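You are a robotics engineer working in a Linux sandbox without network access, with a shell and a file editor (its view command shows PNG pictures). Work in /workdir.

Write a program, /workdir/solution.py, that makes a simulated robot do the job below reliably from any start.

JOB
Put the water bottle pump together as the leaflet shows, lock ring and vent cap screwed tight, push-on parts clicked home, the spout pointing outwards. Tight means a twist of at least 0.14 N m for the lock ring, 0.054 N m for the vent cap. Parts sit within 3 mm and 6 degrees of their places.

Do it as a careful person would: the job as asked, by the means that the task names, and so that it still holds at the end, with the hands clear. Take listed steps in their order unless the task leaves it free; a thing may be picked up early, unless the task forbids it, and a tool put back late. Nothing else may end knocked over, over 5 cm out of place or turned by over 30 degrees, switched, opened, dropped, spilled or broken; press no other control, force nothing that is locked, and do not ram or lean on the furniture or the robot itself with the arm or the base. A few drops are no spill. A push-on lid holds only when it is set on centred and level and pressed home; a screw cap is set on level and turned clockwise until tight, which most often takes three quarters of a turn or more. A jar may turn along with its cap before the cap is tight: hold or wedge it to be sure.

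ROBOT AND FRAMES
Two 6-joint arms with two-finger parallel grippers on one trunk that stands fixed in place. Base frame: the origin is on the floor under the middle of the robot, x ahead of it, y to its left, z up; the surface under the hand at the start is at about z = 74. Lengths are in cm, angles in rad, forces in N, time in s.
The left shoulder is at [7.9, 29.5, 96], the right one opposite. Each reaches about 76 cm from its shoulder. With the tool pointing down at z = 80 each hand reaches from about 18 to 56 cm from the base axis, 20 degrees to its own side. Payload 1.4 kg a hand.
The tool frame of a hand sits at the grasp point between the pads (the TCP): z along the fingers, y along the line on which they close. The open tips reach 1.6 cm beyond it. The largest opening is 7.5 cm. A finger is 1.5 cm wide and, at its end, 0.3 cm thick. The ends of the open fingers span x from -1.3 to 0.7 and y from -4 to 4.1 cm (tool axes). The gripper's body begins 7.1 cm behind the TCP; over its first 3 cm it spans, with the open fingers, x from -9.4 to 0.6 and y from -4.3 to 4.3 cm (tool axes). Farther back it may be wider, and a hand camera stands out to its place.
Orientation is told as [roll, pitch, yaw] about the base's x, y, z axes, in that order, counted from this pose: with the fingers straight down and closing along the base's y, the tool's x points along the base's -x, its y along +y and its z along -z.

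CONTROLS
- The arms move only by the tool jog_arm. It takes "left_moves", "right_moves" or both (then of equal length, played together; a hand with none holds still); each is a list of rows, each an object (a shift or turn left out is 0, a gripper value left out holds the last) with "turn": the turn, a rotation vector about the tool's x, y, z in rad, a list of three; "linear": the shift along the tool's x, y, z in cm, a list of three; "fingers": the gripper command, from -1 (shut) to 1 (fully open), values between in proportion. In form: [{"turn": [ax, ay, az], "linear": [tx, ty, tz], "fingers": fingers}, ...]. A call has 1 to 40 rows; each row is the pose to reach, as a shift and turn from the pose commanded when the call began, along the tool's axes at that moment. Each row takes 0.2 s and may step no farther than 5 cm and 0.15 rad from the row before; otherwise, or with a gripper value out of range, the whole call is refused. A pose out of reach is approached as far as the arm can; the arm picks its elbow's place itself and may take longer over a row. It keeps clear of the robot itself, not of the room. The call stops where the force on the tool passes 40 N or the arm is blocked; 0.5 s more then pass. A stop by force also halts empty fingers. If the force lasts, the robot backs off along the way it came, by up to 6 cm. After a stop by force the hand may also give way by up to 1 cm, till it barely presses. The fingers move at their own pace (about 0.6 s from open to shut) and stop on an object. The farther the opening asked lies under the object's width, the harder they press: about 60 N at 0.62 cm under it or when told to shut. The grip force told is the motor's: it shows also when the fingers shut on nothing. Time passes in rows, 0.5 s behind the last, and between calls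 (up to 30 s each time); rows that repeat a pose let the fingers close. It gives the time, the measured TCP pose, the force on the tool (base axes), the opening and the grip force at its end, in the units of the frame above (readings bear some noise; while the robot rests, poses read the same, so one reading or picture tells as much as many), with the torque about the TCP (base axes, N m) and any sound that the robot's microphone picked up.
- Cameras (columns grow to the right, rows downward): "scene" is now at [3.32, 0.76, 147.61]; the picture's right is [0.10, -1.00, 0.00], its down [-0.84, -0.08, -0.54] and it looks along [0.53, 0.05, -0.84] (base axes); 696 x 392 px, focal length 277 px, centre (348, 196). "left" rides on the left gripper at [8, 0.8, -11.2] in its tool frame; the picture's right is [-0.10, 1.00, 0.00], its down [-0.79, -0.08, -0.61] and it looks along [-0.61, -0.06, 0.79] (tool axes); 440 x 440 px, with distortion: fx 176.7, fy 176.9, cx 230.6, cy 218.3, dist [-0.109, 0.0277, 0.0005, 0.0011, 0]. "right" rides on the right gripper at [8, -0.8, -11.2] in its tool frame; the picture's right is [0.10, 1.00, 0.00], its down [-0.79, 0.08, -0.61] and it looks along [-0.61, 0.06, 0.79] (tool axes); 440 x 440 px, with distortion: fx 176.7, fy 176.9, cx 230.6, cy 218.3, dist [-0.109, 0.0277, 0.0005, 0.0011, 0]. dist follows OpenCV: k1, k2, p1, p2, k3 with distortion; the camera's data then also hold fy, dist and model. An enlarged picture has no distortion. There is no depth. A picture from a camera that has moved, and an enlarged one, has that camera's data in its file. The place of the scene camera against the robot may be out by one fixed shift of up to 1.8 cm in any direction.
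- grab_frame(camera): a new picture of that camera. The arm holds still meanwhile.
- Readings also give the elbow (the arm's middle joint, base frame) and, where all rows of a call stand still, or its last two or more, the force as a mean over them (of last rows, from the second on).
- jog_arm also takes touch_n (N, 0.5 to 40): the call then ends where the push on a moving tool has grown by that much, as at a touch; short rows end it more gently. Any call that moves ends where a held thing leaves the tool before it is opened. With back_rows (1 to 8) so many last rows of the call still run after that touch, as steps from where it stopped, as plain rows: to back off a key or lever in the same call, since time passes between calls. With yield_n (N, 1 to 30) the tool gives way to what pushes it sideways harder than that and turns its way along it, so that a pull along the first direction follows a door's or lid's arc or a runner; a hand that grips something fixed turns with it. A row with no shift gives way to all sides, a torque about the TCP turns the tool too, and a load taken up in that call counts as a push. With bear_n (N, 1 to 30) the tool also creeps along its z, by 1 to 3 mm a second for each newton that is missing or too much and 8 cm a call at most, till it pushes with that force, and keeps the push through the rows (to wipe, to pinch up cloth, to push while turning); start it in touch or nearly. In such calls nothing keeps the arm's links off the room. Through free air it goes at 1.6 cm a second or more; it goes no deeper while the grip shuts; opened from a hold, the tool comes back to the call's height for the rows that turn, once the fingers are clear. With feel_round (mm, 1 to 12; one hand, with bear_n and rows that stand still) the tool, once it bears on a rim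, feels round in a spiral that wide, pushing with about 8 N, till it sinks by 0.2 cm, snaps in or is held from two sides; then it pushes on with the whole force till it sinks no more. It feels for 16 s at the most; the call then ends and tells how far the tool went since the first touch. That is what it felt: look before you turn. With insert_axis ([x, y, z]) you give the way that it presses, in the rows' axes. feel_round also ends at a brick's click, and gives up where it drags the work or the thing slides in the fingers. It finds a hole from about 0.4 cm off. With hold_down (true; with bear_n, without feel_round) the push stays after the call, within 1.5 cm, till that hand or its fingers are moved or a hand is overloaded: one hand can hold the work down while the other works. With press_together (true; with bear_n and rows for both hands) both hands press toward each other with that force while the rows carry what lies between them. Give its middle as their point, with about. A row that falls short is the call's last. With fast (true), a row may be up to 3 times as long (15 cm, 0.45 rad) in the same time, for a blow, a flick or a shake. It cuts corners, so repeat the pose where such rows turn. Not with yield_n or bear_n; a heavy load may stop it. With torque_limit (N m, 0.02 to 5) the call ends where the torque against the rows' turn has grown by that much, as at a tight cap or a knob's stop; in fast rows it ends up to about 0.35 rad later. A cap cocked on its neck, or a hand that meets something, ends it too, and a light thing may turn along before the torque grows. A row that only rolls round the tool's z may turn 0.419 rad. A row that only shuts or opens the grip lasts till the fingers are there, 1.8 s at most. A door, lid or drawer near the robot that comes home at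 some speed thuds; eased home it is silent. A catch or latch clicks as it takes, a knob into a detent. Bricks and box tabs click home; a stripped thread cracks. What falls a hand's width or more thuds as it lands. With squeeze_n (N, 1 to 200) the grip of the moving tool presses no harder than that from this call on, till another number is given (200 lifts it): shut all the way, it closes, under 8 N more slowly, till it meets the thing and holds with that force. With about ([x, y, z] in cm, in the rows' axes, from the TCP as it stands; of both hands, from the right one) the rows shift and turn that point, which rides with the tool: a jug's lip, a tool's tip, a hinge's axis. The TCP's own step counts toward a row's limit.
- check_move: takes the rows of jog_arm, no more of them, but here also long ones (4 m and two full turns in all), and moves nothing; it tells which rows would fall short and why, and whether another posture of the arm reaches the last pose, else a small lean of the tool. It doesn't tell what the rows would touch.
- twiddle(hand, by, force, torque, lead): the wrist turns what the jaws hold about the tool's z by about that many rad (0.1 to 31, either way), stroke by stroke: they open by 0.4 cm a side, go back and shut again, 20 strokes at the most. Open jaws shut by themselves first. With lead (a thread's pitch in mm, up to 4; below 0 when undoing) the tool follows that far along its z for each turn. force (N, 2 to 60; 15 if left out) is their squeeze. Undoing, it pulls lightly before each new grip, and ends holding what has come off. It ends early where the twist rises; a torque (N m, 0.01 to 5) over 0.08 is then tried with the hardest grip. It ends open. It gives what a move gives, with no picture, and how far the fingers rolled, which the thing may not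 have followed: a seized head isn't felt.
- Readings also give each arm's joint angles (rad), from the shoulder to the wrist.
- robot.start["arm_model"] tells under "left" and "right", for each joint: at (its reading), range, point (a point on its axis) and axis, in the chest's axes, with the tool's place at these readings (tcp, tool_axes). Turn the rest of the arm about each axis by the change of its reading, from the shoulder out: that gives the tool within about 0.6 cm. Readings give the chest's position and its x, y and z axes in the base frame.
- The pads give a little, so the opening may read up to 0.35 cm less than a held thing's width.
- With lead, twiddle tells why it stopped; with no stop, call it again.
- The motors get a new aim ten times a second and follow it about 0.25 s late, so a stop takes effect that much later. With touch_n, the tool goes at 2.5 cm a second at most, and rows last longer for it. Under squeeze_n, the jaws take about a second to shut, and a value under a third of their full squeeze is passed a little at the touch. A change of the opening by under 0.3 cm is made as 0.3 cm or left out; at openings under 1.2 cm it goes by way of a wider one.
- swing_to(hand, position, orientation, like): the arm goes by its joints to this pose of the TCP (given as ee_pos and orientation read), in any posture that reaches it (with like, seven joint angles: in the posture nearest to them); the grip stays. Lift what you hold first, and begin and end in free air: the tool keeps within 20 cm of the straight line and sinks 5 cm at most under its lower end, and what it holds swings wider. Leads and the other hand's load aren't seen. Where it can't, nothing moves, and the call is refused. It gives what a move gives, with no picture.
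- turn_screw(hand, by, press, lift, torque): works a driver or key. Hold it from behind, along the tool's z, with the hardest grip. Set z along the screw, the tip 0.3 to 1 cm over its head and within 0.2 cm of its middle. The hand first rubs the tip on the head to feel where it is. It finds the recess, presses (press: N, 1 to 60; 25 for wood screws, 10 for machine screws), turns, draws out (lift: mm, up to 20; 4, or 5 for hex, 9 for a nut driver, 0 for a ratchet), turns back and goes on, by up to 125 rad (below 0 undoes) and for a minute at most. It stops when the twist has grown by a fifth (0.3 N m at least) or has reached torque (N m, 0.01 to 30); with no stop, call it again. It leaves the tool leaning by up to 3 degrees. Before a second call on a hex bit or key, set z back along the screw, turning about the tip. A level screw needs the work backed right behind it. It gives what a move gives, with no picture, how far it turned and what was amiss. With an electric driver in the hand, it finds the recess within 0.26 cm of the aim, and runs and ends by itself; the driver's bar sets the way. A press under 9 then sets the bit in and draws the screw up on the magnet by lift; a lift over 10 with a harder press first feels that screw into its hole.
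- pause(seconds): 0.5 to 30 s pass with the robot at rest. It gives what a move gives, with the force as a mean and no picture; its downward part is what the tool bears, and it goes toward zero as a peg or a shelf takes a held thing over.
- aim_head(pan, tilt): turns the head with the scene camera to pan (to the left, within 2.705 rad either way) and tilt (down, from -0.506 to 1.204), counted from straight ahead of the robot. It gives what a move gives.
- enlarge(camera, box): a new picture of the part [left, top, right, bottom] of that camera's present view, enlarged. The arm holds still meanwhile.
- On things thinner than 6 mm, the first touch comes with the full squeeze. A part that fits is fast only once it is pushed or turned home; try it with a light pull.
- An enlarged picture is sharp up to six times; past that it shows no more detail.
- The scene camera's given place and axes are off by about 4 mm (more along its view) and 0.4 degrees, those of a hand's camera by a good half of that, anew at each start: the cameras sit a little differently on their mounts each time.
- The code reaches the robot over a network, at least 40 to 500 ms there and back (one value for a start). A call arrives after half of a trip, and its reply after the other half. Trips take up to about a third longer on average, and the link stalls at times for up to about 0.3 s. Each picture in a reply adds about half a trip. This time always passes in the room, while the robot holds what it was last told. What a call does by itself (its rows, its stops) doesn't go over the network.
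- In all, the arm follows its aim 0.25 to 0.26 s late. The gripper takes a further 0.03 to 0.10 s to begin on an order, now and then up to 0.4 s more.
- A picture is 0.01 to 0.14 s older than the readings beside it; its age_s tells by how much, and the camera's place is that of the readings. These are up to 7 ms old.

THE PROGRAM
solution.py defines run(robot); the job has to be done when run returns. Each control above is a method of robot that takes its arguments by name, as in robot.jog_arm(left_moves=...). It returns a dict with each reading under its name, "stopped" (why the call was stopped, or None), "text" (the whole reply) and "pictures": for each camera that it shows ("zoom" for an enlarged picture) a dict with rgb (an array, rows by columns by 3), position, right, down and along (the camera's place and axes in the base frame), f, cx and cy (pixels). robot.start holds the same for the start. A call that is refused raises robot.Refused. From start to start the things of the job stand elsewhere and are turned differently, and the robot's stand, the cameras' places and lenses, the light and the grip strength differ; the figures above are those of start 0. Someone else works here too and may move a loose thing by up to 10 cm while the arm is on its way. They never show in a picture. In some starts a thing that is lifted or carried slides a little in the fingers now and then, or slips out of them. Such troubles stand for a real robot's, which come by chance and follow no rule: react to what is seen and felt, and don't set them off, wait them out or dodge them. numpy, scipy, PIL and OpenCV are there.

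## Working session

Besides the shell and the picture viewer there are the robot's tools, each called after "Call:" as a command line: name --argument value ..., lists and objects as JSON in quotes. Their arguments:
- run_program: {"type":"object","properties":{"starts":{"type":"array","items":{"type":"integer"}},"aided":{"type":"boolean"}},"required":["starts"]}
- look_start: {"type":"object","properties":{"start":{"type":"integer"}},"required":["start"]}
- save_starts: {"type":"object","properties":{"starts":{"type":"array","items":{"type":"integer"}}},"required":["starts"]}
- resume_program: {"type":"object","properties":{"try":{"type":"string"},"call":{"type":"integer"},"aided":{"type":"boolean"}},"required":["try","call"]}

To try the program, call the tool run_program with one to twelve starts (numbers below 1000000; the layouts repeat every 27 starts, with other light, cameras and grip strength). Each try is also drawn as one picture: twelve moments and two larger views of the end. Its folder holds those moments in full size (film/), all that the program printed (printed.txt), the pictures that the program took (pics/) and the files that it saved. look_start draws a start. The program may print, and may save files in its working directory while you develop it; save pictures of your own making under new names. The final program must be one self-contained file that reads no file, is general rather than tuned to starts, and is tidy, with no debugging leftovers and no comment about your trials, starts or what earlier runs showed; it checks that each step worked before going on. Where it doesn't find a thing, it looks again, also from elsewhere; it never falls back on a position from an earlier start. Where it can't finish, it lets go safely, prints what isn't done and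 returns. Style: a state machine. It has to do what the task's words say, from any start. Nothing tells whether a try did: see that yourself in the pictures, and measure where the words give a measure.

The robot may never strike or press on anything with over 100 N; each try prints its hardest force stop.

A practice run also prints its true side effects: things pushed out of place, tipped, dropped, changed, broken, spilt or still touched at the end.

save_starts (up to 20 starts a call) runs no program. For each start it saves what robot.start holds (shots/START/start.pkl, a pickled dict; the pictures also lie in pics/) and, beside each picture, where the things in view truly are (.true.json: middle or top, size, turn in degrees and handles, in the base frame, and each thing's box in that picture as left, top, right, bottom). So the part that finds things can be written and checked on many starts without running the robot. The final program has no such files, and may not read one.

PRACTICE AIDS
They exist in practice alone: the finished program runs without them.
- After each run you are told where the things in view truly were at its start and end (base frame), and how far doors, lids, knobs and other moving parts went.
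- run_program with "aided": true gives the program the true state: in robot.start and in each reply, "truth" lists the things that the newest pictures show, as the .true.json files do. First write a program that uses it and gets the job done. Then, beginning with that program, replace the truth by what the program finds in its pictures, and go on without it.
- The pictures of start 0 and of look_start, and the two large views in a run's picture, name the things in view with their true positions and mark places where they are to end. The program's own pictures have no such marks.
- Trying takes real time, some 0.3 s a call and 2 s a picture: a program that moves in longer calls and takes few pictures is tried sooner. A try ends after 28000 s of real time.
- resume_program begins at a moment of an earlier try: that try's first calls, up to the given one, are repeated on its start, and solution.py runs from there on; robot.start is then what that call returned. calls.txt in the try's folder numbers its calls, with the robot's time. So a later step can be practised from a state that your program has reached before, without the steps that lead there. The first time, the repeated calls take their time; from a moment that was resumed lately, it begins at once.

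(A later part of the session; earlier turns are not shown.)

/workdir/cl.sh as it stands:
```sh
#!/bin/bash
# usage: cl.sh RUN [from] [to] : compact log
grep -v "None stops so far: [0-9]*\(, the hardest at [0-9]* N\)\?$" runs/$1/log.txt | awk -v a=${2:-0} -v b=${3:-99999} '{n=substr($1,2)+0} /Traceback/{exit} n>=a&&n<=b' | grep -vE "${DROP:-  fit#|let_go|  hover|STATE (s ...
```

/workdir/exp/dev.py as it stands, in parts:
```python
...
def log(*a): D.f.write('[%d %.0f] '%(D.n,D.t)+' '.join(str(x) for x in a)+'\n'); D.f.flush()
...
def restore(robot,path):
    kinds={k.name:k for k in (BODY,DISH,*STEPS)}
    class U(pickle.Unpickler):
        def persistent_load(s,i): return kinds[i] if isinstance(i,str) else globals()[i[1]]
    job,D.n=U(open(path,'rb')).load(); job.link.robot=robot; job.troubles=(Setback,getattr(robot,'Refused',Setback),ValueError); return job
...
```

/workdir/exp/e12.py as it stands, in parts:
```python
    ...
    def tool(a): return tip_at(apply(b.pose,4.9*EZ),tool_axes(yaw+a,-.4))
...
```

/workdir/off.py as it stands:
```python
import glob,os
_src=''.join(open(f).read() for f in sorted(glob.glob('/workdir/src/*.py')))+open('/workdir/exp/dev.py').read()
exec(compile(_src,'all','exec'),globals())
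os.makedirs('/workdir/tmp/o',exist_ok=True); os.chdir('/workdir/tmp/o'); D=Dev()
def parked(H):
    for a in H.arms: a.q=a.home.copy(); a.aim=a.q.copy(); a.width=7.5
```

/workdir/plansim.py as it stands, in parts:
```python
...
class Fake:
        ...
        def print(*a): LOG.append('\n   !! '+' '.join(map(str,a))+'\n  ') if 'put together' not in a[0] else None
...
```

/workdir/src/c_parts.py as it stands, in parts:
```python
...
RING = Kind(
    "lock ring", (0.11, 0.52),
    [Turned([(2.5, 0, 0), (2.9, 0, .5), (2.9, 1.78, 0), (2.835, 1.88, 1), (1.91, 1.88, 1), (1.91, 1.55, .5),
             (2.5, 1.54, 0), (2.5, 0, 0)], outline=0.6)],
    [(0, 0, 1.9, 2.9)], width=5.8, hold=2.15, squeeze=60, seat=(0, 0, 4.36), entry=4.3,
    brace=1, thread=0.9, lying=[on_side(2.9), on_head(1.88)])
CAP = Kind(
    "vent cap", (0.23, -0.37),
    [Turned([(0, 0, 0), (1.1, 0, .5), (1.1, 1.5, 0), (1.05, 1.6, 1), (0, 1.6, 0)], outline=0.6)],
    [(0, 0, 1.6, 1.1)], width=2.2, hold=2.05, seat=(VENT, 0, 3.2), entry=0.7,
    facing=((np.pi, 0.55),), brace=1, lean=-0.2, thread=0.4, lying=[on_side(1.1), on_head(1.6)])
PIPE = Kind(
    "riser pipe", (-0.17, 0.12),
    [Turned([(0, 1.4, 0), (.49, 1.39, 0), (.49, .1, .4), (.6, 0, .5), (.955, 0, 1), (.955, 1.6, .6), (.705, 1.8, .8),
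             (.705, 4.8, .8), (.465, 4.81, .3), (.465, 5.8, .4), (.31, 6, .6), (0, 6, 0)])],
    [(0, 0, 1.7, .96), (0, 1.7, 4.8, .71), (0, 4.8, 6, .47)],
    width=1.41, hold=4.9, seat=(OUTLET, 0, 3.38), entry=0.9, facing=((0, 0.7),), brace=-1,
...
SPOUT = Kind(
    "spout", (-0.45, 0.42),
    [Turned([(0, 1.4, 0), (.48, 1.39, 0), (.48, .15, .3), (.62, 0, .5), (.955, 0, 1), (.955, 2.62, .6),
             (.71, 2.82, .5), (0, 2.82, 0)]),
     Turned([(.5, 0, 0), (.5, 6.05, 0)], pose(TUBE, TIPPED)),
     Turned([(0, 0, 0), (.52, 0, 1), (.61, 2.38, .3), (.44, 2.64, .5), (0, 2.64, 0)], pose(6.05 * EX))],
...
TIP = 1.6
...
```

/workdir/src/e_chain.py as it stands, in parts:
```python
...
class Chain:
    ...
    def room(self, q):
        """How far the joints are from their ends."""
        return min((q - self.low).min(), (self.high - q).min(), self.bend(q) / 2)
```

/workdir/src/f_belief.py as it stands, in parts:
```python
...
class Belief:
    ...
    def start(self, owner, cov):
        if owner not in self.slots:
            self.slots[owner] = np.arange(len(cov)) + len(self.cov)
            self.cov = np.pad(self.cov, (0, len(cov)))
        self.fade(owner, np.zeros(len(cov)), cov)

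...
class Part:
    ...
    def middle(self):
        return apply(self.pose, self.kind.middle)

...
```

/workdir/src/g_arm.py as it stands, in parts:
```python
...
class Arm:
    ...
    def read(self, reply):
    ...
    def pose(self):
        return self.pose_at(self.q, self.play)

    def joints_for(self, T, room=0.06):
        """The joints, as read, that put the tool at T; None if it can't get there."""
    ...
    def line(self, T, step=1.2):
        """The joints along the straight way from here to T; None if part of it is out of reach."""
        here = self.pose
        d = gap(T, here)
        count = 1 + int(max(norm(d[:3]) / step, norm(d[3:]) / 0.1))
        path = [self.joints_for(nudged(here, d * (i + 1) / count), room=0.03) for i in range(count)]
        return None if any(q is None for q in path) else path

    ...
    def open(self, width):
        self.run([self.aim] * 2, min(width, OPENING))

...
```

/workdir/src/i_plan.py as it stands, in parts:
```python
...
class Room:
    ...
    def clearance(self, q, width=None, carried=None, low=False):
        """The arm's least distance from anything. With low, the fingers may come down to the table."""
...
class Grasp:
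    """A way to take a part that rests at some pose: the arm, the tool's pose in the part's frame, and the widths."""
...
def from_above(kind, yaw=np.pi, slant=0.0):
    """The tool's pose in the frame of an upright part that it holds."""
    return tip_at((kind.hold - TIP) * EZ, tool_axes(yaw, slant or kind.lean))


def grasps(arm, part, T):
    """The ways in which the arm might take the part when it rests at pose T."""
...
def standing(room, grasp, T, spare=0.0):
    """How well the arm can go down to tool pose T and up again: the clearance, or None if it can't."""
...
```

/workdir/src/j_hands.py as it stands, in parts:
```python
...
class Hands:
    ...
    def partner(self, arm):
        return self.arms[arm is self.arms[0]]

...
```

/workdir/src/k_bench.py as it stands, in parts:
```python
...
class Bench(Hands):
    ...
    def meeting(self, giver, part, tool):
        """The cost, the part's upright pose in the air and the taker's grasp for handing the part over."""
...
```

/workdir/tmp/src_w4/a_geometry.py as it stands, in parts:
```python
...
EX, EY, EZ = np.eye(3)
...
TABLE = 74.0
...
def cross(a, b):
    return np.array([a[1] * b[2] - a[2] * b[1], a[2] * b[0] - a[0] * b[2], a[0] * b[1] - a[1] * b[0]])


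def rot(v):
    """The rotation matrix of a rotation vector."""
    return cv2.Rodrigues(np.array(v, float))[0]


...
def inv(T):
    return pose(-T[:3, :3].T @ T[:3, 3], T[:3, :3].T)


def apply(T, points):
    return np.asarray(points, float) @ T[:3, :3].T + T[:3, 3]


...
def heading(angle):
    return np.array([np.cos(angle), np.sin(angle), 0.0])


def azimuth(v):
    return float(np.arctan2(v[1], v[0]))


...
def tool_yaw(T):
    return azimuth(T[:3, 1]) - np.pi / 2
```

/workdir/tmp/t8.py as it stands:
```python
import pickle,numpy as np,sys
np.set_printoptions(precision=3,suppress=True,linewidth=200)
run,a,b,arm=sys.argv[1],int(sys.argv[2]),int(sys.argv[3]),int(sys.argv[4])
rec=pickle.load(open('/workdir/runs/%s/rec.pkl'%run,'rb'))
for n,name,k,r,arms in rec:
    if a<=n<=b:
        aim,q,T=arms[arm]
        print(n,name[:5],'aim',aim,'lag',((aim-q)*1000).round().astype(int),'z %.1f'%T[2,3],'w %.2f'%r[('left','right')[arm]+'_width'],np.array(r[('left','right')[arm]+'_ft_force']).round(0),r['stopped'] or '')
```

```bash
cd /workdir && python tmp/t8.py 035_start4 838 852 1; python tmp/t8.py 035_start4 1038 1050 1; python - <<'E'
import pickle,numpy as np
s=pickle.load(open('/workdir/shots/0/start.pkl','rb'))
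print(np.array(s['arm_model']['left']['range']))
rec=pickle.load(open('/workdir/runs/035_start1/rec.pkl','rb'))
for n,name,k,r,arms in rec:
    if n in (806,807): print(k); print(r['text'][:900])
E
sed -n '805,809p' runs/035_start1/calls.txt | cut -c1-700
```

```text
838 jog_a aim [ 0.837  1.086  0.975  0.997  1.753 -1.738] lag [  3  18 -11 -39  19 -12] z 79.4 w 0.88 [-8. -8. -0.] 
840 jog_a aim [ 0.814  1.11   1.061  0.893  1.748 -1.751] lag [-13  19  29 -42  12 -17] z 77.3 w 0.88 [1. 2. 3.] 
841 jog_a aim [ 0.823  1.11   1.061  0.901  1.748 -1.751] lag [ -3  19  10 -10  13 -15] z 76.8 w 0.88 [ 0. -1.  2.] 
842 jog_a aim [ 0.821  1.11   1.061  0.879  1.748 -1.751] lag [ -3  19   9  -3  12 -10] z 76.8 w 0.88 [2. 3. 2.] 
843 jog_a aim [ 0.821  1.141  1.061  0.879  1.748 -1.751] lag [-2 31  6 -1 13 -9] z 75.9 w 0.88 [-0.  0.  2.] 
844 jog_a aim [ 0.821  1.148  1.061  0.879  1.748 -1.751] lag [-2 35  8 -2 12 -9] z 75.8 w 0.88 [-2. -3.  5.] 
845 jog_a aim [ 0.821  1.154  1.061  0.879  1.748 -1.751] lag [-2 40  7 -2 12 -9] z 75.7 w 0.88 [-8. -8.  5.] 
846 jog_a aim [ 0.821  1.154  1.061  0.879  1.748 -1.751] lag [-2 44  6 -2 13 -9] z 75.9 w 2.68 [2. 2. 0.] 
847 jog_a aim [ 0.838  1.01   1.02   1.     1.748 -1.719] lag [  11   20 -118  126   11    5] z 79.7 w 2.68 [ 4.  4. -3.] 
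848 jog_a aim [-0.357 -0.179  1.759  1.225  1.551  0.012] lag [  81   21 -102  106   51   89] z 101.8 w 2.68 [ 5. -1.  3.] 
1038 jog_a aim [-0.09   0.683  1.822  0.505  1.523 -0.122] lag [ 85  12  79  76 -49  19] z 78.2 w 1.78 [-2.  1.  3.] 
1039 jog_a aim [-0.089  0.683  1.826  0.507  1.52  -0.121] lag [ 82  13  90  70 -49  20] z 78.3 w 1.78 [-0. -1.  2.] 
1040 jog_a aim [-0.089  0.683  1.828  0.508  1.519 -0.12 ] lag [ 83  12  92  70 -45  19] z 78.3 w 1.78 [-1. -1.  3.] 
1041 jog_a aim [-0.089  0.683  1.829  0.508  1.519 -0.12 ] lag [ 83  10  91  71 -48  18] z 78.2 w 1.78 [-2.  0.  2.] 
1042 jog_a aim [-0.089  0.678  1.829  0.508  1.519 -0.12 ] lag [ 86  10  89  72 -43  22] z 78.3 w 1.78 [-3. -1.  2.] 
1043 jog_a aim [-0.089  0.745  1.829  0.508  1.519 -0.12 ] lag [ 86  29  95  76 -45  19] z 76.6 w 1.80 [-7.  1.  6.] 
1044 jog_a aim [-0.089  0.755  1.829  0.508  1.519 -0.12 ] lag [ 87  25 105  72 -44  18] z 76.3 w 1.79 [-8.  1.  6.] 
1045 jog_a aim [-0.089  0.755  1.829  0.508  1.519 -0.12 ] lag [ 88  29 106  70 -42  18] z 76.4 w 3.58 [ 1. -0.  0.] 
1046 jog_a aim [-0.156  0.589  1.701  0.576  1.565 -0.119] lag [ 76  35 -62 206 -11  18] z 82.7 w 3.58 [-1.  1. -4.] 
1047 jog_a aim [-0.357 -0.179  1.739  1.225  1.551  0.029] lag [  84  221 -235  273   -7   23] z 104.1 w 3.58 [3. 1. 3.] 
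1048 jog_a aim [-0.336 -0.138  1.739  1.225  1.571 -0.015] lag [  95  229 -277  287   14   -5] z 102.0 w 3.58 [-4.  0. -5.] 
[[-2.58309  3.01942]
 [-1.53589  2.05949]
 [ 0.       0.     ]
 [ 0.03491  3.05433]
 [-1.53589  1.53589]
 [ 0.03491  3.10669]
 [-2.05949  2.05949]]
{}
time_s: 1337.2
left_ee_pos: [40.66, -2.12, 75.66]
left_orientation: [0.016, 0.161, -1.78]
left_ft_force: [-4.5, 4.8, 5.4]
left_ft_torque: [-0.1, 0.12, -0.05]
left_width: 1.8
left_grip_force: 26.7
left_joint angles: [0.867, 1.25, 0.0, 0.785, 1.194, 1.707, -0.908]
left_elbow: [23.5, 9.41, 104.29]
right_ee_pos: [30.55, -38.96, 103.56]
right_orientation: [0.002, -0.34, -0.352]
right_ft_force: [2.0, 0.7, 1.2]
right_ft_torque: [-0.06, -0.1, -0.07]
right_width: 7.5
right_grip_force: 0.0
right_joint angles: [-0.353, -0.164, 0.0, 1.751, 1.216, 1.569, 0.0]
right_elbow: [3.79, -29.19, 122.0]
left joints allow a turn about the tool's z of: [1.047, -2.967]
chest position: [-0.0, -0.01, 96.0]
chest axes: [[1.0, 0.0, 0.0001], [0.0, 1.0, 0.0], [-0.0001, 0.0, 1.0]]
head pan, tilt: [-0.002, 1.03]
{}
time_s: 1338.7
left_ee_pos: [41.18, -2.22, 75.85]
left_orientation: [0.038, 0.162, -1.779]
left_ft_force: [0.4, -0.9, -0.2]
left_mean force: [0.17, -0.31, 0.53]
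left_ft_torque: [0.0, -0.08, -0.04]
left_width: 3.6
left_grip_force: 0.1
left_joint angles: [0.867, 1.246, 0.0, 0.784, 1.18, 1.723, -0.909]
left_elbow: [23.5, 9.4, 104.4]
left hand out of reach, approached as far as the arm can: row 1 (row 1: the arm can't take that pose from this posture; short by 0.0 cm and 0.052 rad)
right_ee_pos: [30.55, -38.96, 103.55]
right_orientation: [0.002, -0.34, -0.352]
right_ft_force: [1.2, 0.2, 0.9]
right_mean force: [2.11, -0.25, 0.9]
right_ft_torque: [-0.1, -0.05, -0.05]
right_width: 7.5
right_grip_force: 0.0
right_joint angles: [-0.353, -0.164, 0.0, 1.751, 1.216, 1.569, 0.0]
right_elbow: [3.79, -29.19, 122.0]
left joints allow a turn about the tool's z of: [1.047, -2.967]
chest position: [0.01, -
805 1336.3 s jog_arm
806 1337.2 s jog_arm
807 1338.7 s jog_arm
808 1340.4 s jog_arm
809 1344.7 s jog_arm
```

```bash
cd /workdir && cat > tmp/u1.py <<'E'
import sys; sys.path.insert(0,'/workdir')
from off import *
H=restore(None,'/workdir/runs/035_start1/cp/%s.pkl'%sys.argv[1]); 
for k,p in H.parts.items():
    if p.known and p.parent is None: print(k.name,p.middle.round(1),'yaw %.2f'%azimuth(p.pose[:3,0]),'axis %.2f'%azimuth(p.pose[:3,2]))
print('strangers',H.sight.table.strangers)
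part=H.part; L,R=H.arms
for g in [L]:
  for lean in (0,.2,-.2,.45,.75):
    gs=[x for x in grasps(g,part,part.pose) if abs(x.slant-abs(lean))<1e-6]
    for x in gs:
        t=time.time(); m=H.meeting(g,part,x.tool)
        print(lean,'tool x·z %.2f z·z %.2f'%(x.tool[2,0],x.tool[2,2]),'standing',standing(H.room(g,[part],True),x,part.pose@x.tool),'meet',m and (round(m[0],2),m[1][0][:3,3]),'%.1fs'%(time.time()-t))
E
python tmp/u1.py 899_fetch; python tmp/u1.py 780_fetch
```

```text
dish [43.5 20.2 74.5] yaw -0.17 axis 0.32
press top [52.1  3.8 75. ] yaw 0.00 axis 3.07
spout [45.   7.6 74.8] yaw -1.47 axis -3.04
pump body [ 42.  -17.9  76.9] yaw -1.22 axis 0.77
riser pipe [39.2 -3.5 74.9] yaw 2.96 axis -0.18
strangers [[ 42.98 -45.68   2.89  77.75]
 [ 47.89 -61.28   5.47  81.11]
 [ 53.5  -42.82   3.09  78.02]
 [ 85.35  39.28   8.39  82.  ]
 [ 98.17  25.6    3.61  78.7 ]]
0 tool x·z -1.00 z·z 0.07 standing 2.5 meet None 0.2s
0 tool x·z 1.00 z·z 0.07 standing None meet None 0.0s
0.2 tool x·z -0.96 z·z 0.27 standing 2.021730656337028 meet None 0.1s
0.2 tool x·z -0.99 z·z -0.12 standing None meet None 0.7s
0.2 tool x·z 0.99 z·z -0.12 standing None meet None 0.0s
0.2 tool x·z 0.96 z·z 0.27 standing None meet None 0.0s
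-0.2 tool x·z -0.96 z·z 0.27 standing 2.021730656337028 meet None 0.1s
-0.2 tool x·z -0.99 z·z -0.12 standing None meet None 0.7s
-0.2 tool x·z 0.99 z·z -0.12 standing None meet None 0.0s
-0.2 tool x·z 0.96 z·z 0.27 standing None meet None 0.0s
0.45 tool x·z -0.87 z·z 0.50 standing 0.8565302037907374 meet None 0.1s
0.45 tool x·z 0.93 z·z -0.37 standing None meet None 0.0s
0.75 tool x·z -0.68 z·z 0.73 standing None meet None 0.0s
0.75 tool x·z 0.78 z·z -0.63 standing None meet None 0.0s
dish [43.5 20.2 74.5] yaw -0.16 axis 1.58
press top [52.1  3.7 75. ] yaw 0.01 axis 3.04
spout [45.   7.5 74.9] yaw -1.47 axis -3.04
pump body [ 42.  -18.   76.9] yaw -1.22 axis 0.76
riser pipe [41.  -3.8 74.7] yaw 1.34 axis -1.80
strangers [[ 42.95 -45.79   2.88  77.74]
 [ 48.86 -61.93   6.74  82.  ]
 [ 53.5  -43.     3.05  77.96]
 [ 83.53  37.49   6.03  81.85]
 [ 98.32  25.5    4.    79.21]]
0 tool x·z -1.00 z·z 0.09 standing 2.089017831368162 meet None 0.1s
0 tool x·z 1.00 z·z 0.09 standing None meet None 0.0s
0.2 tool x·z -0.96 z·z 0.29 standing 2.5 meet None 0.1s
0.2 tool x·z -0.99 z·z -0.11 standing 0.6107602868281268 meet (np.float64(1.12), array([ 42., -13.,  84.])) 0.1s
0.2 tool x·z 0.99 z·z -0.11 standing None meet None 0.0s
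0.2 tool x·z 0.96 z·z 0.29 standing 1.0207764909853339 meet None 0.0s
-0.2 tool x·z -0.96 z·z 0.29 standing 2.5 meet None 0.1s
-0.2 tool x·z -0.99 z·z -0.11 standing 0.6107602868281268 meet (np.float64(1.12), array([ 42., -13.,  84.])) 0.0s
-0.2 tool x·z 0.99 z·z -0.11 standing None meet None 0.0s
-0.2 tool x·z 0.96 z·z 0.29 standing 1.0207764909853339 meet None 0.0s
0.45 tool x·z -0.86 z·z 0.52 standing 2.5 meet None 0.1s
0.45 tool x·z 0.94 z·z -0.35 standing None meet None 0.0s
0.75 tool x·z -0.67 z·z 0.75 standing 1.0443592043689656 meet None 0.0s
0.75 tool x·z 0.79 z·z -0.61 standing None meet None 0.0s
```

```bash
cd /workdir && cat plansim.py; cat src/a_geometry.py | sed -n 1,102p | grep -A8 "def tool_axes\|def tool_yaw"
```

```text
import glob,sys,json,pickle,time,traceback
exec(compile(''.join(open(f).read() for f in sorted(glob.glob('/workdir/src/*.py'))),'all','exec'),globals())
np.set_printoptions(precision=2,suppress=True,linewidth=200)
cv2.setNumThreads(1)
class Fake:
    class Refused(Exception): pass
    def __init__(s,n): s.start=pickle.load(open('/workdir/shots/%d/start.pkl'%n,'rb'))
    def aim_head(s,**k): return {}
    def grab_frame(s,camera): return s.start
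    def enlarge(s,camera,box): return {'pictures':{'zoom':s.start['pictures']['scene']}}
LOG=[]
def follow(s,path,width=None,strains=None,**o):
    s.q=np.array(path[-1]); s.aim=s.q+s.way*.02
    if width is not None: s.width=width; s.grip_force=0
Arm.follow=follow
Arm.hover=lambda s,*a,**k: False
def descend(s,T,point):
    q=s.joints_for(T,0.0)
    if q is None: raise Setback('descend out of reach')
    follow(s,[q])
Arm.descend=descend
Arm.sink=lambda s,T,p,d: follow(s,[s.joints_for(lifted(s.pose,-d),-1)])
def bear(s,p,f): s.link.clicked|=f>15
Arm.bear=bear
def relax(s,width=None):
    s.strain=np.zeros(6)
    if width: s.width=width; s.grip_force=0
Arm.relax=relax
def open_(s,w): s.width=min(w,OPENING); s.grip_force=0
Arm.open=open_
def shut(s,f): s.width=s.load and s.width or s.expect; s.grip_force=20
Arm.shut=shut
_reach=Hands.reach
def reach(s,part,g): g.arm.expect=g.width; _reach(s,part,g)
Hands.reach=reach
Sight.look=lambda *a,**k: True
Sight.find=lambda s: None
def hook(s,arm,place): s.land(arm,lambda: lifted(s.body.pose@place,3))
Fitter.hook=hook
_stroke=Fitter.stroke
def stroke(s,arm,part,lean,yaws,grip):
    _stroke(s,arm,part,lean,yaws,grip); s.turned=s.turned+np.ptp(yaws) if grip else 0
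    return float(s.turned>THREAD_TURN)
Fitter.stroke=stroke
def note(name,fmt):
    fn=getattr(Job,name)
    def g(s,*a,**k): LOG.append(fmt(s,*a,**k)); return fn(s,*a,**k)
    setattr(Job,name,g)
short=lambda k:k.name.split()[-1] if k is not SEAL else 'seal'
note('take',lambda s,p,g:'%s:%s%s'%(short(p.kind),g.arm.side[0].upper(),'(%.1f)'%g.slant if g.slant else ''))
note('put_down',lambda s,a,T:'->(%d,%d,%d)'%(*T[:2,3],np.degrees(azimuth(T[:3,0]))))
note('advance',lambda s:'|')
_screw=Job.screw
def screw(s,arm,part): LOG.append('span%.1f'%np.ptp(s.turning(arm,part.kind,s.body.pose)[2])); _screw(s,arm,part)
Job.screw=screw
def build(n,seed=0):
    rng=np.random.default_rng(n+1000*seed); J=Job(Fake(n)); T={}
    for c in ('scene','left','right'):
        for t in json.load(open('/workdir/shots/%d/pics/000_%s.true.json'%(n,c)))['things']: T[t['name']]=t
    view=J.sight.survey()
    for k,p in J.parts.items():
        if k is BALL: continue
        t=T.get('small dish',T.get('valve ball')) if k is DISH else T[k.name]; c=np.array(t['centre']); yaw=np.radians(t['yaw'])
        if k is PIPE:
            f=J.sight.identify(view,p,c,J.sight.screens(J.sight.head))
            R=set_down(k,f.T)[:3,:3] if f.score>.5 and abs(f.T[2,2])<.5 and not seed else rot(rng.uniform(0,6.3)*EZ)@k.lying[0][:3,:3]; z=k.lying[0][2,3]
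        elif k is SPOUT: L=k.lying[rng.integers(2)]; R=rot(yaw*EZ)@L[:3,:3]; z=L[2,3]
        else: R=rot(yaw*EZ); z=0
        p.rest(pose((*(c-R@k.middle)[:2],TABLE+z),R))
    J.sight.table.account_for(view,[p for p in J.parts.values() if p.parent is None])
    for a in J.arms: follow(a,[a.home],OPENING)
    J.uncalibrated=[]
    return J
def shove(J,p,rng):
    spots,clear=J.free_spots(p); d=np.linalg.norm(spots-p.middle,axis=1); ok=np.flatnonzero((clear>p.kind.radius+1)&(d>6)&(d<10))
    if len(ok): p.rest(pose((spots[rng.choice(ok)]-p.middle)*(1,1,0))@p.pose)
if __name__=='__main__':
    seed=int(sys.argv[1])
    for n in map(int,sys.argv[2:]):
        LOG.clear(); J=build(n,seed); t=time.process_time(); rng=np.random.default_rng(seed*100+n)
        if seed:
            for k in (BODY,*STEPS):
                if k is not BALL and rng.random()<.3: shove(J,J.parts[k],rng)
        print_=print
        def print(*a): LOG.append('\n   !! '+' '.join(map(str,a))+'\n  ') if 'put together' not in a[0] else None
        PATIENCE=20
        try: J.work(J.survey)
        except Exception: LOG.append(traceback.format_exc())
        del print
        print('%d body(%d,%d) %.0fs %s:'%(n,*build(n).body.pose[:2,3],time.process_time()-t,'DONE' if not J.todo else 'FAIL'),*LOG,flush=True)
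def tool_axes(yaw, lean=0.0):
    """Tool axes turned by yaw about the vertical, the fingertips then leant away from the camera's side."""
    return rot(heading(yaw - np.pi / 2) * lean) @ rot(EZ * yaw) @ DOWN


def tool_yaw(T):
    return azimuth(T[:3, 1]) - np.pi / 2
```

```bash
cd /workdir && cat > tmp/u2.py <<'E'
import sys; sys.path.insert(0,'/workdir')
from off import *
H=restore(None,'/workdir/runs/035_start1/cp/899_fetch.pkl'); parked(H)
L,R=H.arms
def empty(a):
    r=H.room(a,[],True); r.columns=np.zeros((0,4)); return r
for kind,rests in ((PIPE,[0]),(SPOUT,[0,1])):
  part=H.parts[kind]
  for ri in rests:
    T0=pose((40,0,TABLE))@kind.lying[ri]
    for giver in (L,R):
      taker=H.partner(giver); rooms=[empty(giver),empty(taker)]
      g=[x for x in grasps(giver,part,T0) if x.slant==0 and x.tool[0 if kind is SPOUT else 2,0]<-.7][0]; tool=g.tool
      hand=from_above(kind) if kind is SPOUT else from_above(kind,azimuth(tool[:3,2]))
      out=[]
      for tilt in (0,.25,.5,.75):
        ok=[];ng=0
        for z in (80,84,88,91,94):
          for x in (26,31,36,42,47):
            for y in (-12,-6,0,6,13,19):
              spot=np.array([x,taker.sign*y,z]); n=0
              for lead in (0,.35,-.35,.7,-.7):
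                a=azimuth(spot-giver.chain.points[0])+lead
                T=pose(spot,rot(tilt*heading(a+np.pi/2))@rot((a-azimuth(tool[:3,2]))*EZ))
                grasp=Grasp(taker,pose(TABLE*EZ),pose(TABLE*EZ)@hand,kind.width,TABLE+kind.height)
                q,back=(giver.joints_for(T@tool@pose(-d*EZ),.15) for d in (0,5))
                if q is None or back is None: continue
                if min(rooms[0].clearance(j,4.,apply(inv(tool),kind.skin)) for j in (q,back))<2: continue
                ng+=1
                if standing(rooms[1],grasp,T@hand,.06) is not None: n+=1
              if n: ok.append((x,y,z,n))
        ok=np.array(ok).reshape(-1,4)
        out.append('tilt %.2f: giver %d spots %d poses %d z%s'%(tilt,ng,len(ok),ok[:,3].sum(),np.unique(ok[:,2],return_counts=True)[1].tolist()))
      print(kind.name,ri,giver.side,' | '.join(out),flush=True)
E
python tmp/u2.py
```

```text
riser pipe 0 left tilt 0.00: giver 13 spots 0 poses 0 z[] | tilt 0.25: giver 181 spots 21 poses 23 z[10, 8, 3] | tilt 0.50: giver 293 spots 56 poses 62 z[16, 14, 14, 8, 4] | tilt 0.75: giver 329 spots 70 poses 77 z[19, 16, 16, 11, 8]
riser pipe 0 right tilt 0.00: giver 21 spots 1 poses 1 z[1] | tilt 0.25: giver 193 spots 26 poses 29 z[10, 9, 7] | tilt 0.50: giver 292 spots 63 poses 72 z[16, 15, 15, 11, 6] | tilt 0.75: giver 309 spots 67 poses 77 z[17, 16, 15, 11, 8]
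spout 0 left tilt 0.00: giver 93 spots 0 poses 0 z[] | tilt 0.25: giver 351 spots 0 poses 0 z[] | tilt 0.50: giver 432 spots 0 poses 0 z[] | tilt 0.75: giver 441 spots 0 poses 0 z[]
spout 0 right tilt 0.00: giver 9 spots 4 poses 4 z[1, 1, 2] | tilt 0.25: giver 53 spots 26 poses 28 z[6, 6, 6, 5, 3] | tilt 0.50: giver 48 spots 10 poses 10 z[3, 3, 2, 1, 1] | tilt 0.75: giver 54 spots 6 poses 6 z[2, 3, 1]
spout 1 left tilt 0.00: giver 7 spots 2 poses 2 z[1, 1] | tilt 0.25: giver 52 spots 24 poses 25 z[6, 6, 6, 4, 2] | tilt 0.50: giver 53 spots 7 poses 7 z[3, 1, 2, 1] | tilt 0.75: giver 71 spots 12 poses 12 z[2, 3, 3, 2, 2]
spout 1 right tilt 0.00: giver 120 spots 0 poses 0 z[] | tilt 0.25: giver 366 spots 0 poses 0 z[] | tilt 0.50: giver 432 spots 0 poses 0 z[] | tilt 0.75: giver 437 spots 0 poses 0 z[]
```

```bash
cd /workdir && for k in 0 1 2 3 4 5 6 7; do tail -1 runs/035_start$k/log.txt; done; nproc; DROP='  fit#|  hover|STATE (survey|fetch)|station|descend' W=400 ./cl.sh 035_start7 330 620; ls runs/035_start7/cp | sort -n | tr '\n' ' '
```

```text
[610 865] real 758 s
[1320 2358] real 5760 s
[193 229] real 165 s
[859 1227] real 957 s
[1101 1910] real 1556 s
[630 964] real 799 s
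[1528 3022] real 17347 s
[720 1173] real 951 s
2
345 leave left
346 STATE check bellows
351 inspect left bellows -> True
351 off seat 0.04 -0.00 0.006 clicked False
351 STATE advance bellows
353 let_go
360 move lock ring  
360 take lock ring right 0.60
374 put_down right 
390 take lock ring left 0.00
398 STATE fit lock ring
399 hook left 
399 land left 
441 leave left
442 STATE check lock ring
447 inspect left lock ring -> True
447 off seat 0.03 0.98 0.009 clicked False
447 STATE tighten lock ring
448 hold right lock ring
0.14@0.0 0.13@0.0 0.31@0.8 0.28@1.6 0.21@2.4 0.22@3.1 0.28@3.9 0.26@4.7 0.27@5.5 0.24@6.3 0.29@7.0 0.33@7.8 0.22@8.6 0.24@9.4 0.22@10.1 0.26@10.9 0.25@11.7 0.26@12.5 0.26@13.3 0.29@14.0 0.18@14.8 0.22@15.6 0.19@16.4 0.27@17.2 0.23@18.0 0.20@18.7 0.28@19.5 0.27@20.3 0.19@21.1 0.25@21.9 0.19@22.7 0.21@23.4 0.22@24.2 0.20@25.0 0.24@25.8 
607 STATE check lock ring
612 inspect left lock ring -> True
612 off seat 0.04 0.39 0.011 clicked False
612 STATE mend lock ring
612 let_go
616 take lock ring left 0.00
37_survey.pkl 45_fetch.pkl 62_fit.pkl 96_check.pkl 103_survey.pkl 110_fetch.pkl 119_fit.pkl 149_check.pkl 156_survey.pkl 163_fetch.pkl 184_survey.pkl 190_fetch.pkl 201_fit.pkl 236_check.pkl 243_survey.pkl 250_fetch.pkl 270_survey.pkl 278_fetch.pkl 302_survey.pkl 310_fetch.pkl 318_fit.pkl 346_check.pkl 353_survey.pkl 360_fetch.pkl 383_survey.pkl 390_fetch.pkl 398_fit.pkl 442_check.pkl 447_tighten.pkl 607_check.pkl 612_mend.pkl 631_fit.pkl 633_recover.pkl 654_recover.pkl 677_recover.pkl 698_recover.pkl 
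```

```bash
cd /workdir && cat > tmp/u3.py <<'E'
import sys; sys.path.insert(0,'/workdir')
from off import *
run,cp,a,b,arm=sys.argv[1],sys.argv[2],int(sys.argv[3]),int(sys.argv[4]),int(sys.argv[5])
H=restore(None,'/workdir/runs/%s/cp/%s.pkl'%(run,cp)); part=H.part; c=part.pose[:3,3]
rec=pickle.load(open('/workdir/runs/%s/rec.pkl'%run,'rb')); side=('left','right')[arm]; line=''
for n,name,k,r,arms in rec:
    if a<=n<=b:
        aim,q,T=arms[arm]; tip=apply(T,(0.1+0.44*(part.kind is RING)+.22*(part.kind is CAP),0,TIP)); d=tip-c; y=T[:3,1]; x=cross(y,EZ)
        Th=arms[1-arm][2]
        line+='| %d w%.2f yaw%+.2f x%+.2f y%+.2f z%.2f '%(n,r[side+'_width'],tool_yaw(T),d@x,d@y,d[2])
        if line.count('|')==4: print(line,'helper',Th[:3,3]); line=''
E
python tmp/u3.py 035_start7 447_tighten 467 610 0
```

```text
| 467 w7.49 yaw+1.10 x-0.92 y-0.68 z1.85 | 468 w7.49 yaw+1.10 x-0.81 y-0.54 z1.82 | 469 w7.49 yaw+1.10 x-0.94 y-0.11 z0.88 | 470 w7.49 yaw+1.46 x-0.76 y+0.59 z0.50  helper [39.88  2.98 75.58]
| 471 w7.49 yaw+0.69 x-0.93 y+0.14 z0.77 | 472 w7.49 yaw+0.69 x-1.08 y+0.27 z0.69 | 473 w7.49 yaw+1.45 x-1.12 y+0.60 z0.61 | 474 w7.49 yaw+0.69 x-0.78 y+0.23 z0.85  helper [39.89  2.97 75.58]
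| 475 w7.49 yaw+0.69 x-0.80 y+0.30 z0.92 | 476 w7.49 yaw+1.45 x-0.93 y+0.52 z0.70 | 477 w5.69 yaw+1.49 x-0.95 y-0.03 z0.63 | 478 w5.69 yaw+0.70 x-0.80 y-0.01 z0.57  helper [39.87  2.99 75.58]
| 479 w7.31 yaw+0.69 x-0.79 y-0.12 z0.45 | 480 w7.31 yaw+1.47 x-1.12 y+0.09 z0.50 | 481 w5.80 yaw+1.48 x-1.04 y-0.09 z0.42 | 482 w5.80 yaw+0.70 x-0.88 y-0.03 z0.31  helper [39.88  2.98 75.57]
| 483 w7.27 yaw+0.69 x-0.93 y+0.46 z-0.01 | 484 w7.27 yaw+1.45 x-1.14 y+0.53 z0.39 | 485 w5.76 yaw+1.48 x-1.03 y-0.10 z0.36 | 486 w5.76 yaw+0.69 x-0.94 y-0.04 z0.28  helper [39.87  2.99 75.57]
| 487 w7.27 yaw+0.68 x-0.82 y+0.21 z-0.02 | 488 w7.27 yaw+1.45 x-1.02 y+0.43 z0.43 | 489 w5.72 yaw+1.48 x-1.08 y-0.10 z0.41 | 490 w5.72 yaw+0.70 x-0.89 y-0.03 z0.30  helper [39.86  3.   75.57]
| 491 w7.34 yaw+0.69 x-0.84 y+0.13 z0.06 | 492 w7.34 yaw+1.45 x-1.08 y+0.41 z0.40 | 493 w5.80 yaw+1.48 x-1.00 y-0.14 z0.37 | 494 w5.80 yaw+0.70 x-0.94 y-0.03 z0.27  helper [39.87  3.   75.57]
| 495 w7.31 yaw+0.69 x-0.80 y+0.21 z-0.00 | 496 w7.31 yaw+1.45 x-1.05 y+0.43 z0.40 | 497 w5.72 yaw+1.48 x-1.12 y-0.08 z0.33 | 498 w5.72 yaw+0.70 x-0.88 y-0.02 z0.23  helper [39.87  3.   75.56]
| 499 w7.31 yaw+0.69 x-0.84 y+0.22 z-0.02 | 500 w7.31 yaw+1.45 x-1.08 y+0.41 z0.42 | 501 w5.76 yaw+1.48 x-1.07 y-0.08 z0.40 | 502 w5.76 yaw+0.70 x-0.87 y-0.04 z0.28  helper [39.87  3.   75.56]
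| 503 w7.27 yaw+0.69 x-0.80 y+0.24 z-0.10 | 504 w7.27 yaw+1.45 x-1.07 y+0.40 z0.25 | 505 w5.80 yaw+1.48 x-1.13 y-0.08 z0.22 | 506 w5.80 yaw+0.70 x-0.87 y-0.02 z0.13  helper [39.86  3.01 75.56]
| 507 w7.31 yaw+0.69 x-0.78 y+0.16 z-0.15 | 508 w7.31 yaw+1.45 x-0.99 y+0.50 z0.26 | 509 w5.72 yaw+1.48 x-1.07 y-0.13 z0.22 | 510 w5.72 yaw+0.70 x-0.86 y-0.04 z0.12  helper [39.85  3.02 75.56]
| 511 w7.31 yaw+0.69 x-0.75 y+0.40 z-0.54 | 512 w7.31 yaw+1.45 x-1.19 y+0.43 z0.17 | 513 w5.80 yaw+1.48 x-1.06 y-0.14 z0.19 | 514 w5.80 yaw+0.71 x-0.93 y-0.02 z0.06  helper [39.87  3.01 75.56]
| 515 w7.27 yaw+0.69 x-0.84 y+0.30 z-0.37 | 516 w7.27 yaw+1.45 x-1.04 y+0.36 z0.13 | 517 w5.80 yaw+1.48 x-1.13 y-0.14 z0.03 | 518 w5.80 yaw+0.69 x-0.92 y-0.07 z-0.05  helper [39.86  3.03 75.55]
| 519 w7.27 yaw+0.68 x-0.81 y+0.10 z-0.19 | 520 w7.27 yaw+1.45 x-1.05 y+0.41 z0.24 | 521 w5.76 yaw+1.48 x-1.10 y-0.16 z0.22 | 522 w5.76 yaw+0.70 x-0.93 y-0.04 z0.09  helper [39.86  3.03 75.55]
| 523 w7.27 yaw+0.69 x-0.74 y+0.33 z-0.43 | 524 w7.27 yaw+1.45 x-1.10 y+0.30 z0.04 | 525 w5.72 yaw+1.48 x-1.08 y-0.14 z0.03 | 526 w5.72 yaw+0.70 x-0.85 y-0.02 z-0.07  helper [39.87  3.04 75.55]
| 527 w7.31 yaw+0.69 x-0.68 y+0.20 z-0.26 | 528 w7.31 yaw+1.45 x-1.16 y+0.51 z0.08 | 529 w5.76 yaw+1.48 x-1.18 y-0.14 z0.06 | 530 w5.72 yaw+0.70 x-1.04 y-0.01 z-0.05  helper [39.86  3.05 75.54]
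| 531 w7.34 yaw+0.69 x-0.89 y+0.11 z-0.14 | 532 w7.34 yaw+1.45 x-0.94 y+0.43 z0.02 | 533 w5.80 yaw+1.48 x-1.00 y-0.14 z0.03 | 534 w5.80 yaw+0.70 x-0.86 y-0.01 z-0.08  helper [39.87  3.05 75.54]
| 535 w7.31 yaw+0.69 x-0.79 y+0.23 z-0.44 | 536 w7.31 yaw+1.45 x-1.18 y+0.45 z0.01 | 537 w5.80 yaw+1.48 x-1.15 y-0.12 z-0.02 | 538 w5.80 yaw+0.70 x-0.91 y-0.06 z-0.11  helper [39.82  3.1  75.55]
| 539 w7.27 yaw+0.69 x-0.85 y+0.21 z-0.49 | 540 w7.27 yaw+1.45 x-1.22 y+0.46 z-0.02 | 541 w5.72 yaw+1.48 x-1.07 y-0.17 z-0.11 | 542 w5.72 yaw+0.70 x-0.91 y-0.03 z-0.22  helper [39.8   3.13 75.54]
| 543 w7.31 yaw+0.69 x-0.81 y+0.17 z-0.45 | 544 w7.31 yaw+1.45 x-1.22 y+0.48 z-0.17 | 545 w5.76 yaw+1.48 x-1.16 y-0.13 z-0.20 | 546 w5.76 yaw+0.70 x-0.95 y-0.02 z-0.29  helper [39.81  3.13 75.54]
| 547 w7.27 yaw+0.69 x-0.79 y+0.35 z-0.83 | 548 w7.27 yaw+1.45 x-1.11 y+0.48 z-0.28 | 549 w5.80 yaw+1.48 x-1.13 y-0.20 z-0.33 | 550 w5.80 yaw+0.69 x-0.98 y-0.05 z-0.38  helper [39.82  3.13 75.54]
| 551 w7.31 yaw+0.68 x-0.74 y+0.15 z-0.63 | 552 w7.31 yaw+1.45 x-1.09 y+0.35 z-0.14 | 553 w5.72 yaw+1.48 x-1.08 y-0.18 z-0.17 | 554 w5.69 yaw+0.70 x-0.80 y-0.05 z-0.29  helper [39.82  3.15 75.54]
| 555 w7.31 yaw+0.69 x-0.75 y+0.13 z-0.49 | 556 w7.31 yaw+1.45 x-1.13 y+0.29 z-0.28 | 557 w5.76 yaw+1.47 x-1.19 y-0.22 z-0.43 | 558 w5.76 yaw+0.69 x-1.09 y-0.07 z-0.49  helper [39.83  3.14 75.54]
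| 559 w7.27 yaw+0.68 x-0.96 y+0.14 z-0.69 | 560 w7.27 yaw+1.45 x-1.14 y+0.24 z-0.20 | 561 w5.72 yaw+1.48 x-1.19 y-0.13 z-0.11 | 562 w5.72 yaw+0.70 x-1.03 y+0.04 z-0.21  helper [39.82  3.14 75.55]
| 563 w7.34 yaw+0.69 x-0.91 y+0.20 z-0.39 | 564 w7.34 yaw+1.45 x-1.15 y+0.31 z-0.39 | 565 w5.72 yaw+1.48 x-1.21 y-0.19 z-0.30 | 566 w5.72 yaw+0.70 x-1.07 y-0.01 z-0.41  helper [39.82  3.15 75.54]
| 567 w7.34 yaw+0.69 x-0.88 y+0.14 z-0.47 | 568 w7.34 yaw+1.45 x-1.16 y+0.44 z-0.33 | 569 w5.80 yaw+1.47 x-1.20 y-0.16 z-0.33 | 570 w5.80 yaw+0.69 x-0.93 y+0.00 z-0.44  helper [39.83  3.14 75.54]
| 571 w7.31 yaw+0.68 x-0.86 y+0.27 z-0.86 | 572 w7.31 yaw+1.47 x-0.98 y+0.10 z-0.43 | 573 w5.76 yaw+1.48 x-1.03 y-0.20 z-0.58 | 574 w5.72 yaw+0.70 x-0.87 y-0.02 z-0.69  helper [39.83  3.17 75.54]
| 575 w7.34 yaw+0.69 x-0.71 y+0.25 z-0.90 | 576 w7.34 yaw+1.45 x-1.13 y+0.43 z-0.49 | 577 w5.80 yaw+1.48 x-1.12 y-0.18 z-0.51 | 578 w5.80 yaw+0.70 x-0.86 y+0.02 z-0.62  helper [39.85  3.15 75.54]
| 579 w7.31 yaw+0.69 x-0.71 y+0.22 z-0.81 | 580 w7.31 yaw+1.45 x-1.23 y+0.44 z-0.43 | 581 w5.80 yaw+1.48 x-1.25 y-0.17 z-0.47 | 582 w5.80 yaw+0.69 x-0.97 y-0.02 z-0.53  helper [39.85  3.17 75.54]
| 583 w7.27 yaw+0.69 x-0.93 y+0.22 z-0.81 | 584 w7.27 yaw+1.45 x-1.15 y+0.39 z-0.40 | 585 w5.72 yaw+1.48 x-1.18 y-0.19 z-0.46 | 586 w5.72 yaw+0.70 x-0.93 y-0.00 z-0.54  helper [39.85  3.18 75.53]
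| 587 w7.34 yaw+0.69 x-0.85 y+0.24 z-0.81 | 588 w7.34 yaw+1.45 x-1.16 y+0.46 z-0.39 | 589 w5.72 yaw+1.48 x-1.21 y-0.25 z-0.38 | 590 w5.69 yaw+0.69 x-1.00 y+0.02 z-0.51  helper [39.85  3.19 75.53]
| 591 w7.31 yaw+0.69 x-1.05 y+0.47 z-0.79 | 592 w7.31 yaw+1.45 x-1.22 y+0.37 z-0.41 | 593 w5.76 yaw+1.48 x-1.19 y-0.19 z-0.44 | 594 w5.72 yaw+0.69 x-0.96 y+0.07 z-0.50  helper [39.82  3.26 75.49]
| 595 w7.34 yaw+0.68 x-0.87 y+0.31 z-0.93 | 596 w7.34 yaw+1.45 x-1.02 y+0.41 z-0.32 | 597 w5.76 yaw+1.48 x-1.09 y-0.23 z-0.38 | 598 w5.72 yaw+0.69 x-0.89 y+0.05 z-0.47  helper [39.83  3.26 75.49]
| 599 w7.34 yaw+0.69 x-0.82 y+0.22 z-0.76 | 600 w7.34 yaw+1.45 x-1.19 y+0.36 z-0.53 | 601 w5.72 yaw+1.48 x-1.21 y-0.21 z-0.31 | 602 w5.72 yaw+0.69 x-1.09 y+0.07 z-0.43  helper [39.84  3.27 75.49]
| 603 w7.34 yaw+0.68 x-0.84 y+0.35 z-0.80 | 604 w7.34 yaw+1.45 x-1.13 y+0.43 z-0.39 | 605 w5.80 yaw+1.48 x-1.10 y-0.20 z-0.42 | 606 w5.80 yaw+0.70 x-0.83 y+0.07 z-0.50  helper [39.84  3.28 75.49]
```

```bash
cd /workdir && python tmp/t8.py 035_start7 487 497 0;python tmp/t8.py 035_start7 575 580 0; python - <<'E'
import sys; sys.path.insert(0,'/workdir')
from off import *
for k,cp in ((7,'607_check'),(1,'530_check'),(5,None),(0,None),(3,None),(4,None),(6,None)):
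    import glob
    f=sorted(glob.glob('/workdir/runs/035_start%d/cp/*_check.pkl'%k),key=lambda s:int(s.split('/')[-1].split('_')[0]))[-1]
    H=restore(None,f)
    print(k,[(a.lag*1000).round().astype(int).tolist() for a in H.arms])
E
```

```text
487 jog_a aim [0.338 1.033 1.098 1.209 1.193 1.047] lag [  0  -4   3  -2 -12   4] z 80.6 w 7.27 [ 0. -0. -0.] 
488 jog_a aim [0.309 0.619 1.806 0.555 1.164 1.883] lag [  0 -33  12 -31  18  40] z 81.1 w 7.27 [ 8. -1. -2.] 
489 jog_a aim [0.309 0.619 1.806 0.555 1.164 1.883] lag [ -1 -31   6  -4  14  13] z 81.0 w 5.72 [ 6. -1.  0.] 
490 jog_a aim [0.341 1.066 1.087 1.217 1.24  1.026] lag [  4  32  -7   5  46 -22] z 80.9 w 5.72 [-8.  3.  4.] 
491 jog_a aim [0.337 1.034 1.095 1.212 1.194 1.048] lag [ 0 -3  1 -1 -9  1] z 80.7 w 7.34 [ 2. -1.  0.] 
492 jog_a aim [0.309 0.619 1.807 0.554 1.164 1.883] lag [  1 -37  17 -34  24  44] z 81.0 w 7.34 [ 7. -1. -2.] 
493 jog_a aim [0.309 0.619 1.807 0.554 1.164 1.883] lag [  1 -35  14 -13  16  15] z 81.0 w 5.80 [ 9. -3.  0.] 
494 jog_a aim [0.341 1.067 1.088 1.216 1.24  1.026] lag [  3  39 -19  14  46 -28] z 80.9 w 5.80 [-10.   2.   3.] 
495 jog_a aim [0.338 1.028 1.107 1.202 1.194 1.055] lag [  1  -3   1  -1 -11   4] z 80.6 w 7.31 [ 1. -1. -0.] 
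496 jog_a aim [0.309 0.62  1.807 0.553 1.164 1.883] lag [ -1 -32  13 -32  18  39] z 81.0 w 7.31 [ 8. -0. -4.] 
497 jog_a aim [0.309 0.62  1.807 0.553 1.164 1.883] lag [ -2 -31   7  -5  12  12] z 81.0 w 5.72 [ 5. -2. -1.] 
575 jog_a aim [0.338 1.048 1.108 1.185 1.199 1.054] lag [ 3 -1 -2  1 -7  6] z 79.7 w 7.34 [ 4. -1.  0.] 
576 jog_a aim [0.309 0.637 1.813 0.531 1.164 1.883] lag [ -1 -40  17 -33  21  41] z 80.1 w 7.34 [ 7. -0. -3.] 
577 jog_a aim [0.309 0.637 1.813 0.531 1.164 1.883] lag [ -2 -34   6   3  11  11] z 80.1 w 5.80 [ 3. -1. -0.] 
578 jog_a aim [0.341 1.079 1.096 1.196 1.24  1.026] lag [  5  43 -31  26  47 -27] z 80.0 w 5.80 [-11.   3.   3.] 
579 jog_a aim [0.336 1.036 1.127 1.169 1.193 1.053] lag [  1  -1   1  -1 -13   2] z 79.8 w 7.31 [ 6. -2.  1.] 
580 jog_a aim [0.309 0.637 1.813 0.531 1.164 1.883] lag [ -3 -36  13 -27  21  38] z 80.2 w 7.31 [ 7. -2. -3.] 
7 [[[7, 29, 11, 20, 20, 15], [4, 25, 11, 25, 19, 15]], [[7, 29, 11, 26, 20, 15], [10, 28, 12, 25, 21, 15]]]
1 [[[7, 29, 11, 0, 20, 15], [14, 53, 0, 25, 36, 11]], [[7, 29, 11, 14, 20, 15], [5, 22, 14, 25, 22, 14]]]
5 [[[7, 29, 11, 20, 20, 15], [6, 32, 23, 25, 24, 15]], [[7, 29, 11, 31, 20, 15], [14, 7, 13, 25, 2, 29]]]
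0 [[[7, 29, 11, 30, 20, 15], [8, 23, 14, 25, 19, 16]], [[7, 29, 11, 21, 20, 15], [6, 19, 17, 25, 22, 16]]]
3 [[[7, 29, 11, 29, 20, 15], [7, 22, 23, 25, 20, 15]], [[7, 29, 11, 28, 20, 15], [3, 17, 22, 25, 16, 14]]]
4 [[[7, 29, 11, 30, 20, 15], [6, 21, 15, 25, 20, 15]], [[7, 29, 11, 19, 20, 15], [6, 23, 9, 25, 22, 12]]]
6 [[[7, 29, 11, 34, 20, 15], [8, 19, 23, 25, 23, 16]], [[7, 29, 11, 15, 20, 15], [10, 20, 11, 25, 17, 15]]]
```

```bash
cd /workdir && grep -n "REPLY" runs/035_start5/log.txt | head -5 | cut -c1-330; python - <<'E'
import pickle,numpy as np,glob
np.set_printoptions(precision=2,suppress=True,linewidth=200)
for k in (0,1,3,4,5,6,7):
    rec=pickle.load(open('/workdir/runs/035_start%d/rec.pkl'%k,'rb'))
    L=open('/workdir/runs/035_start%d/log.txt'%k).read().split('\n')
    holds=[(int(l[1:].split()[0]),l.split()[3]) for l in L if ' hold ' in l]
    for n0,side in holds:
        a=('left','right').index(side)
        for i,(n,name,kk,r,arms) in enumerate(rec):
            if n0<n<n0+30 and kk.get('squeeze_n')==200 and arms[a][0] is not None and r[side+'_width']<3:
                p=rec[i-1]
                print(k,n,side[0],'F before',np.array(p[3][side+'_ft_force']).round(),'after',np.array(r[side+'_ft_force']).round(),'T',np.array(r[side+'_ft_torque']),'moved',arms[a][2][:3,3]-p[4][a][2][:3,3],'dq',((arms[a][1]-p[4][a][1])*1000).round(),r['stopped'] or '');break
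E
```

```text
208:[220 297]    REPLY jog_arm None heard: snap
373:[403 536]    REPLY jog_arm stopped in row 1 (left hand): the force on the tool passed its limit at 40 N (the readings are from after the stop); the commanded pose is now the measured one stops so far: 1, the hardest at 40 N | stopped in row 1 (left hand): the force on the tool passed its limit at 40 N (the readings are from 
377:[404 537]    REPLY jog_arm None stops so far: 1, the hardest at 40 N
378:[405 538]    REPLY jog_arm None stops so far: 1, the hardest at 40 N
379:[406 540]    REPLY jog_arm None stops so far: 1, the hardest at 40 N
0 380 l F before [ 3. -2. 14.] after [-1.  1. 14.] T [-0.02  0.15  0.  ] moved [-0.02  0.06 -0.01] dq [-1. -1.  1.  2. -1.  2.] 
1 413 l F before [ 0.  0. 15.] after [-3.  4. 16.] T [-0.06 -0.23  0.02] moved [-0.12  0.01 -0.02] dq [ 0. -1.  1.  2. -2.  2.] 
1 592 l F before [ 1. -1. 15.] after [ 1. -0. 16.] T [ 0.09 -0.01  0.01] moved [-0.1   0.05 -0.01] dq [-1. -0.  1.  4. -6.  2.] 
1 1108 l F before [-3.  6. 20.] after [-2.  5. 20.] T [0.14 0.02 0.01] moved [ 0.02 -0.01  0.  ] dq [ 0.  0. -1.  0.  1.  1.] 
3 550 l F before [-1.  0. 15.] after [-0.  2. 16.] T [0.07 0.05 0.03] moved [-0.07 -0.03  0.01] dq [ 1. -1.  1. -0. -1. -1.] 
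3 716 l F before [-0.  0. 13.] after [-3.  3. 16.] T [ 0.01 -0.07  0.04] moved [-0.01  0.06 -0.02] dq [-1. -0. -2.  7. -1. -0.] 
4 393 l F before [-2.  2. 16.] after [-4.  3. 18.] T [-0.09 -0.12  0.03] moved [-0.16 -0.01 -0.04] dq [-1.  0.  2.  1. -8.  2.] 
4 563 l F before [-2.  2. 17.] after [-3.  2. 17.] T [-0.13 -0.17  0.05] moved [-0.04  0.03  0.01] dq [-2. -1. -1.  4. -7. -2.] 
4 792 l F before [-1.  1. 18.] after [-2.  4. 18.] T [-0.06  0.08 -0.1 ] moved [-0.27 -0.21 -0.06] dq [  2.   1.  -1.   2. -10.   6.] 
4 904 l F before [-1.  1. 17.] after [-4.  4. 19.] T [-0.11  0.05 -0.08] moved [-0.09 -0.02 -0.02] dq [ 1. -0.  1.  0. -1.  2.] Traceback (most recent call last):
  File "<stdin>", line 8, in <module>
ValueError: tuple.index(x): x not in tuple
```

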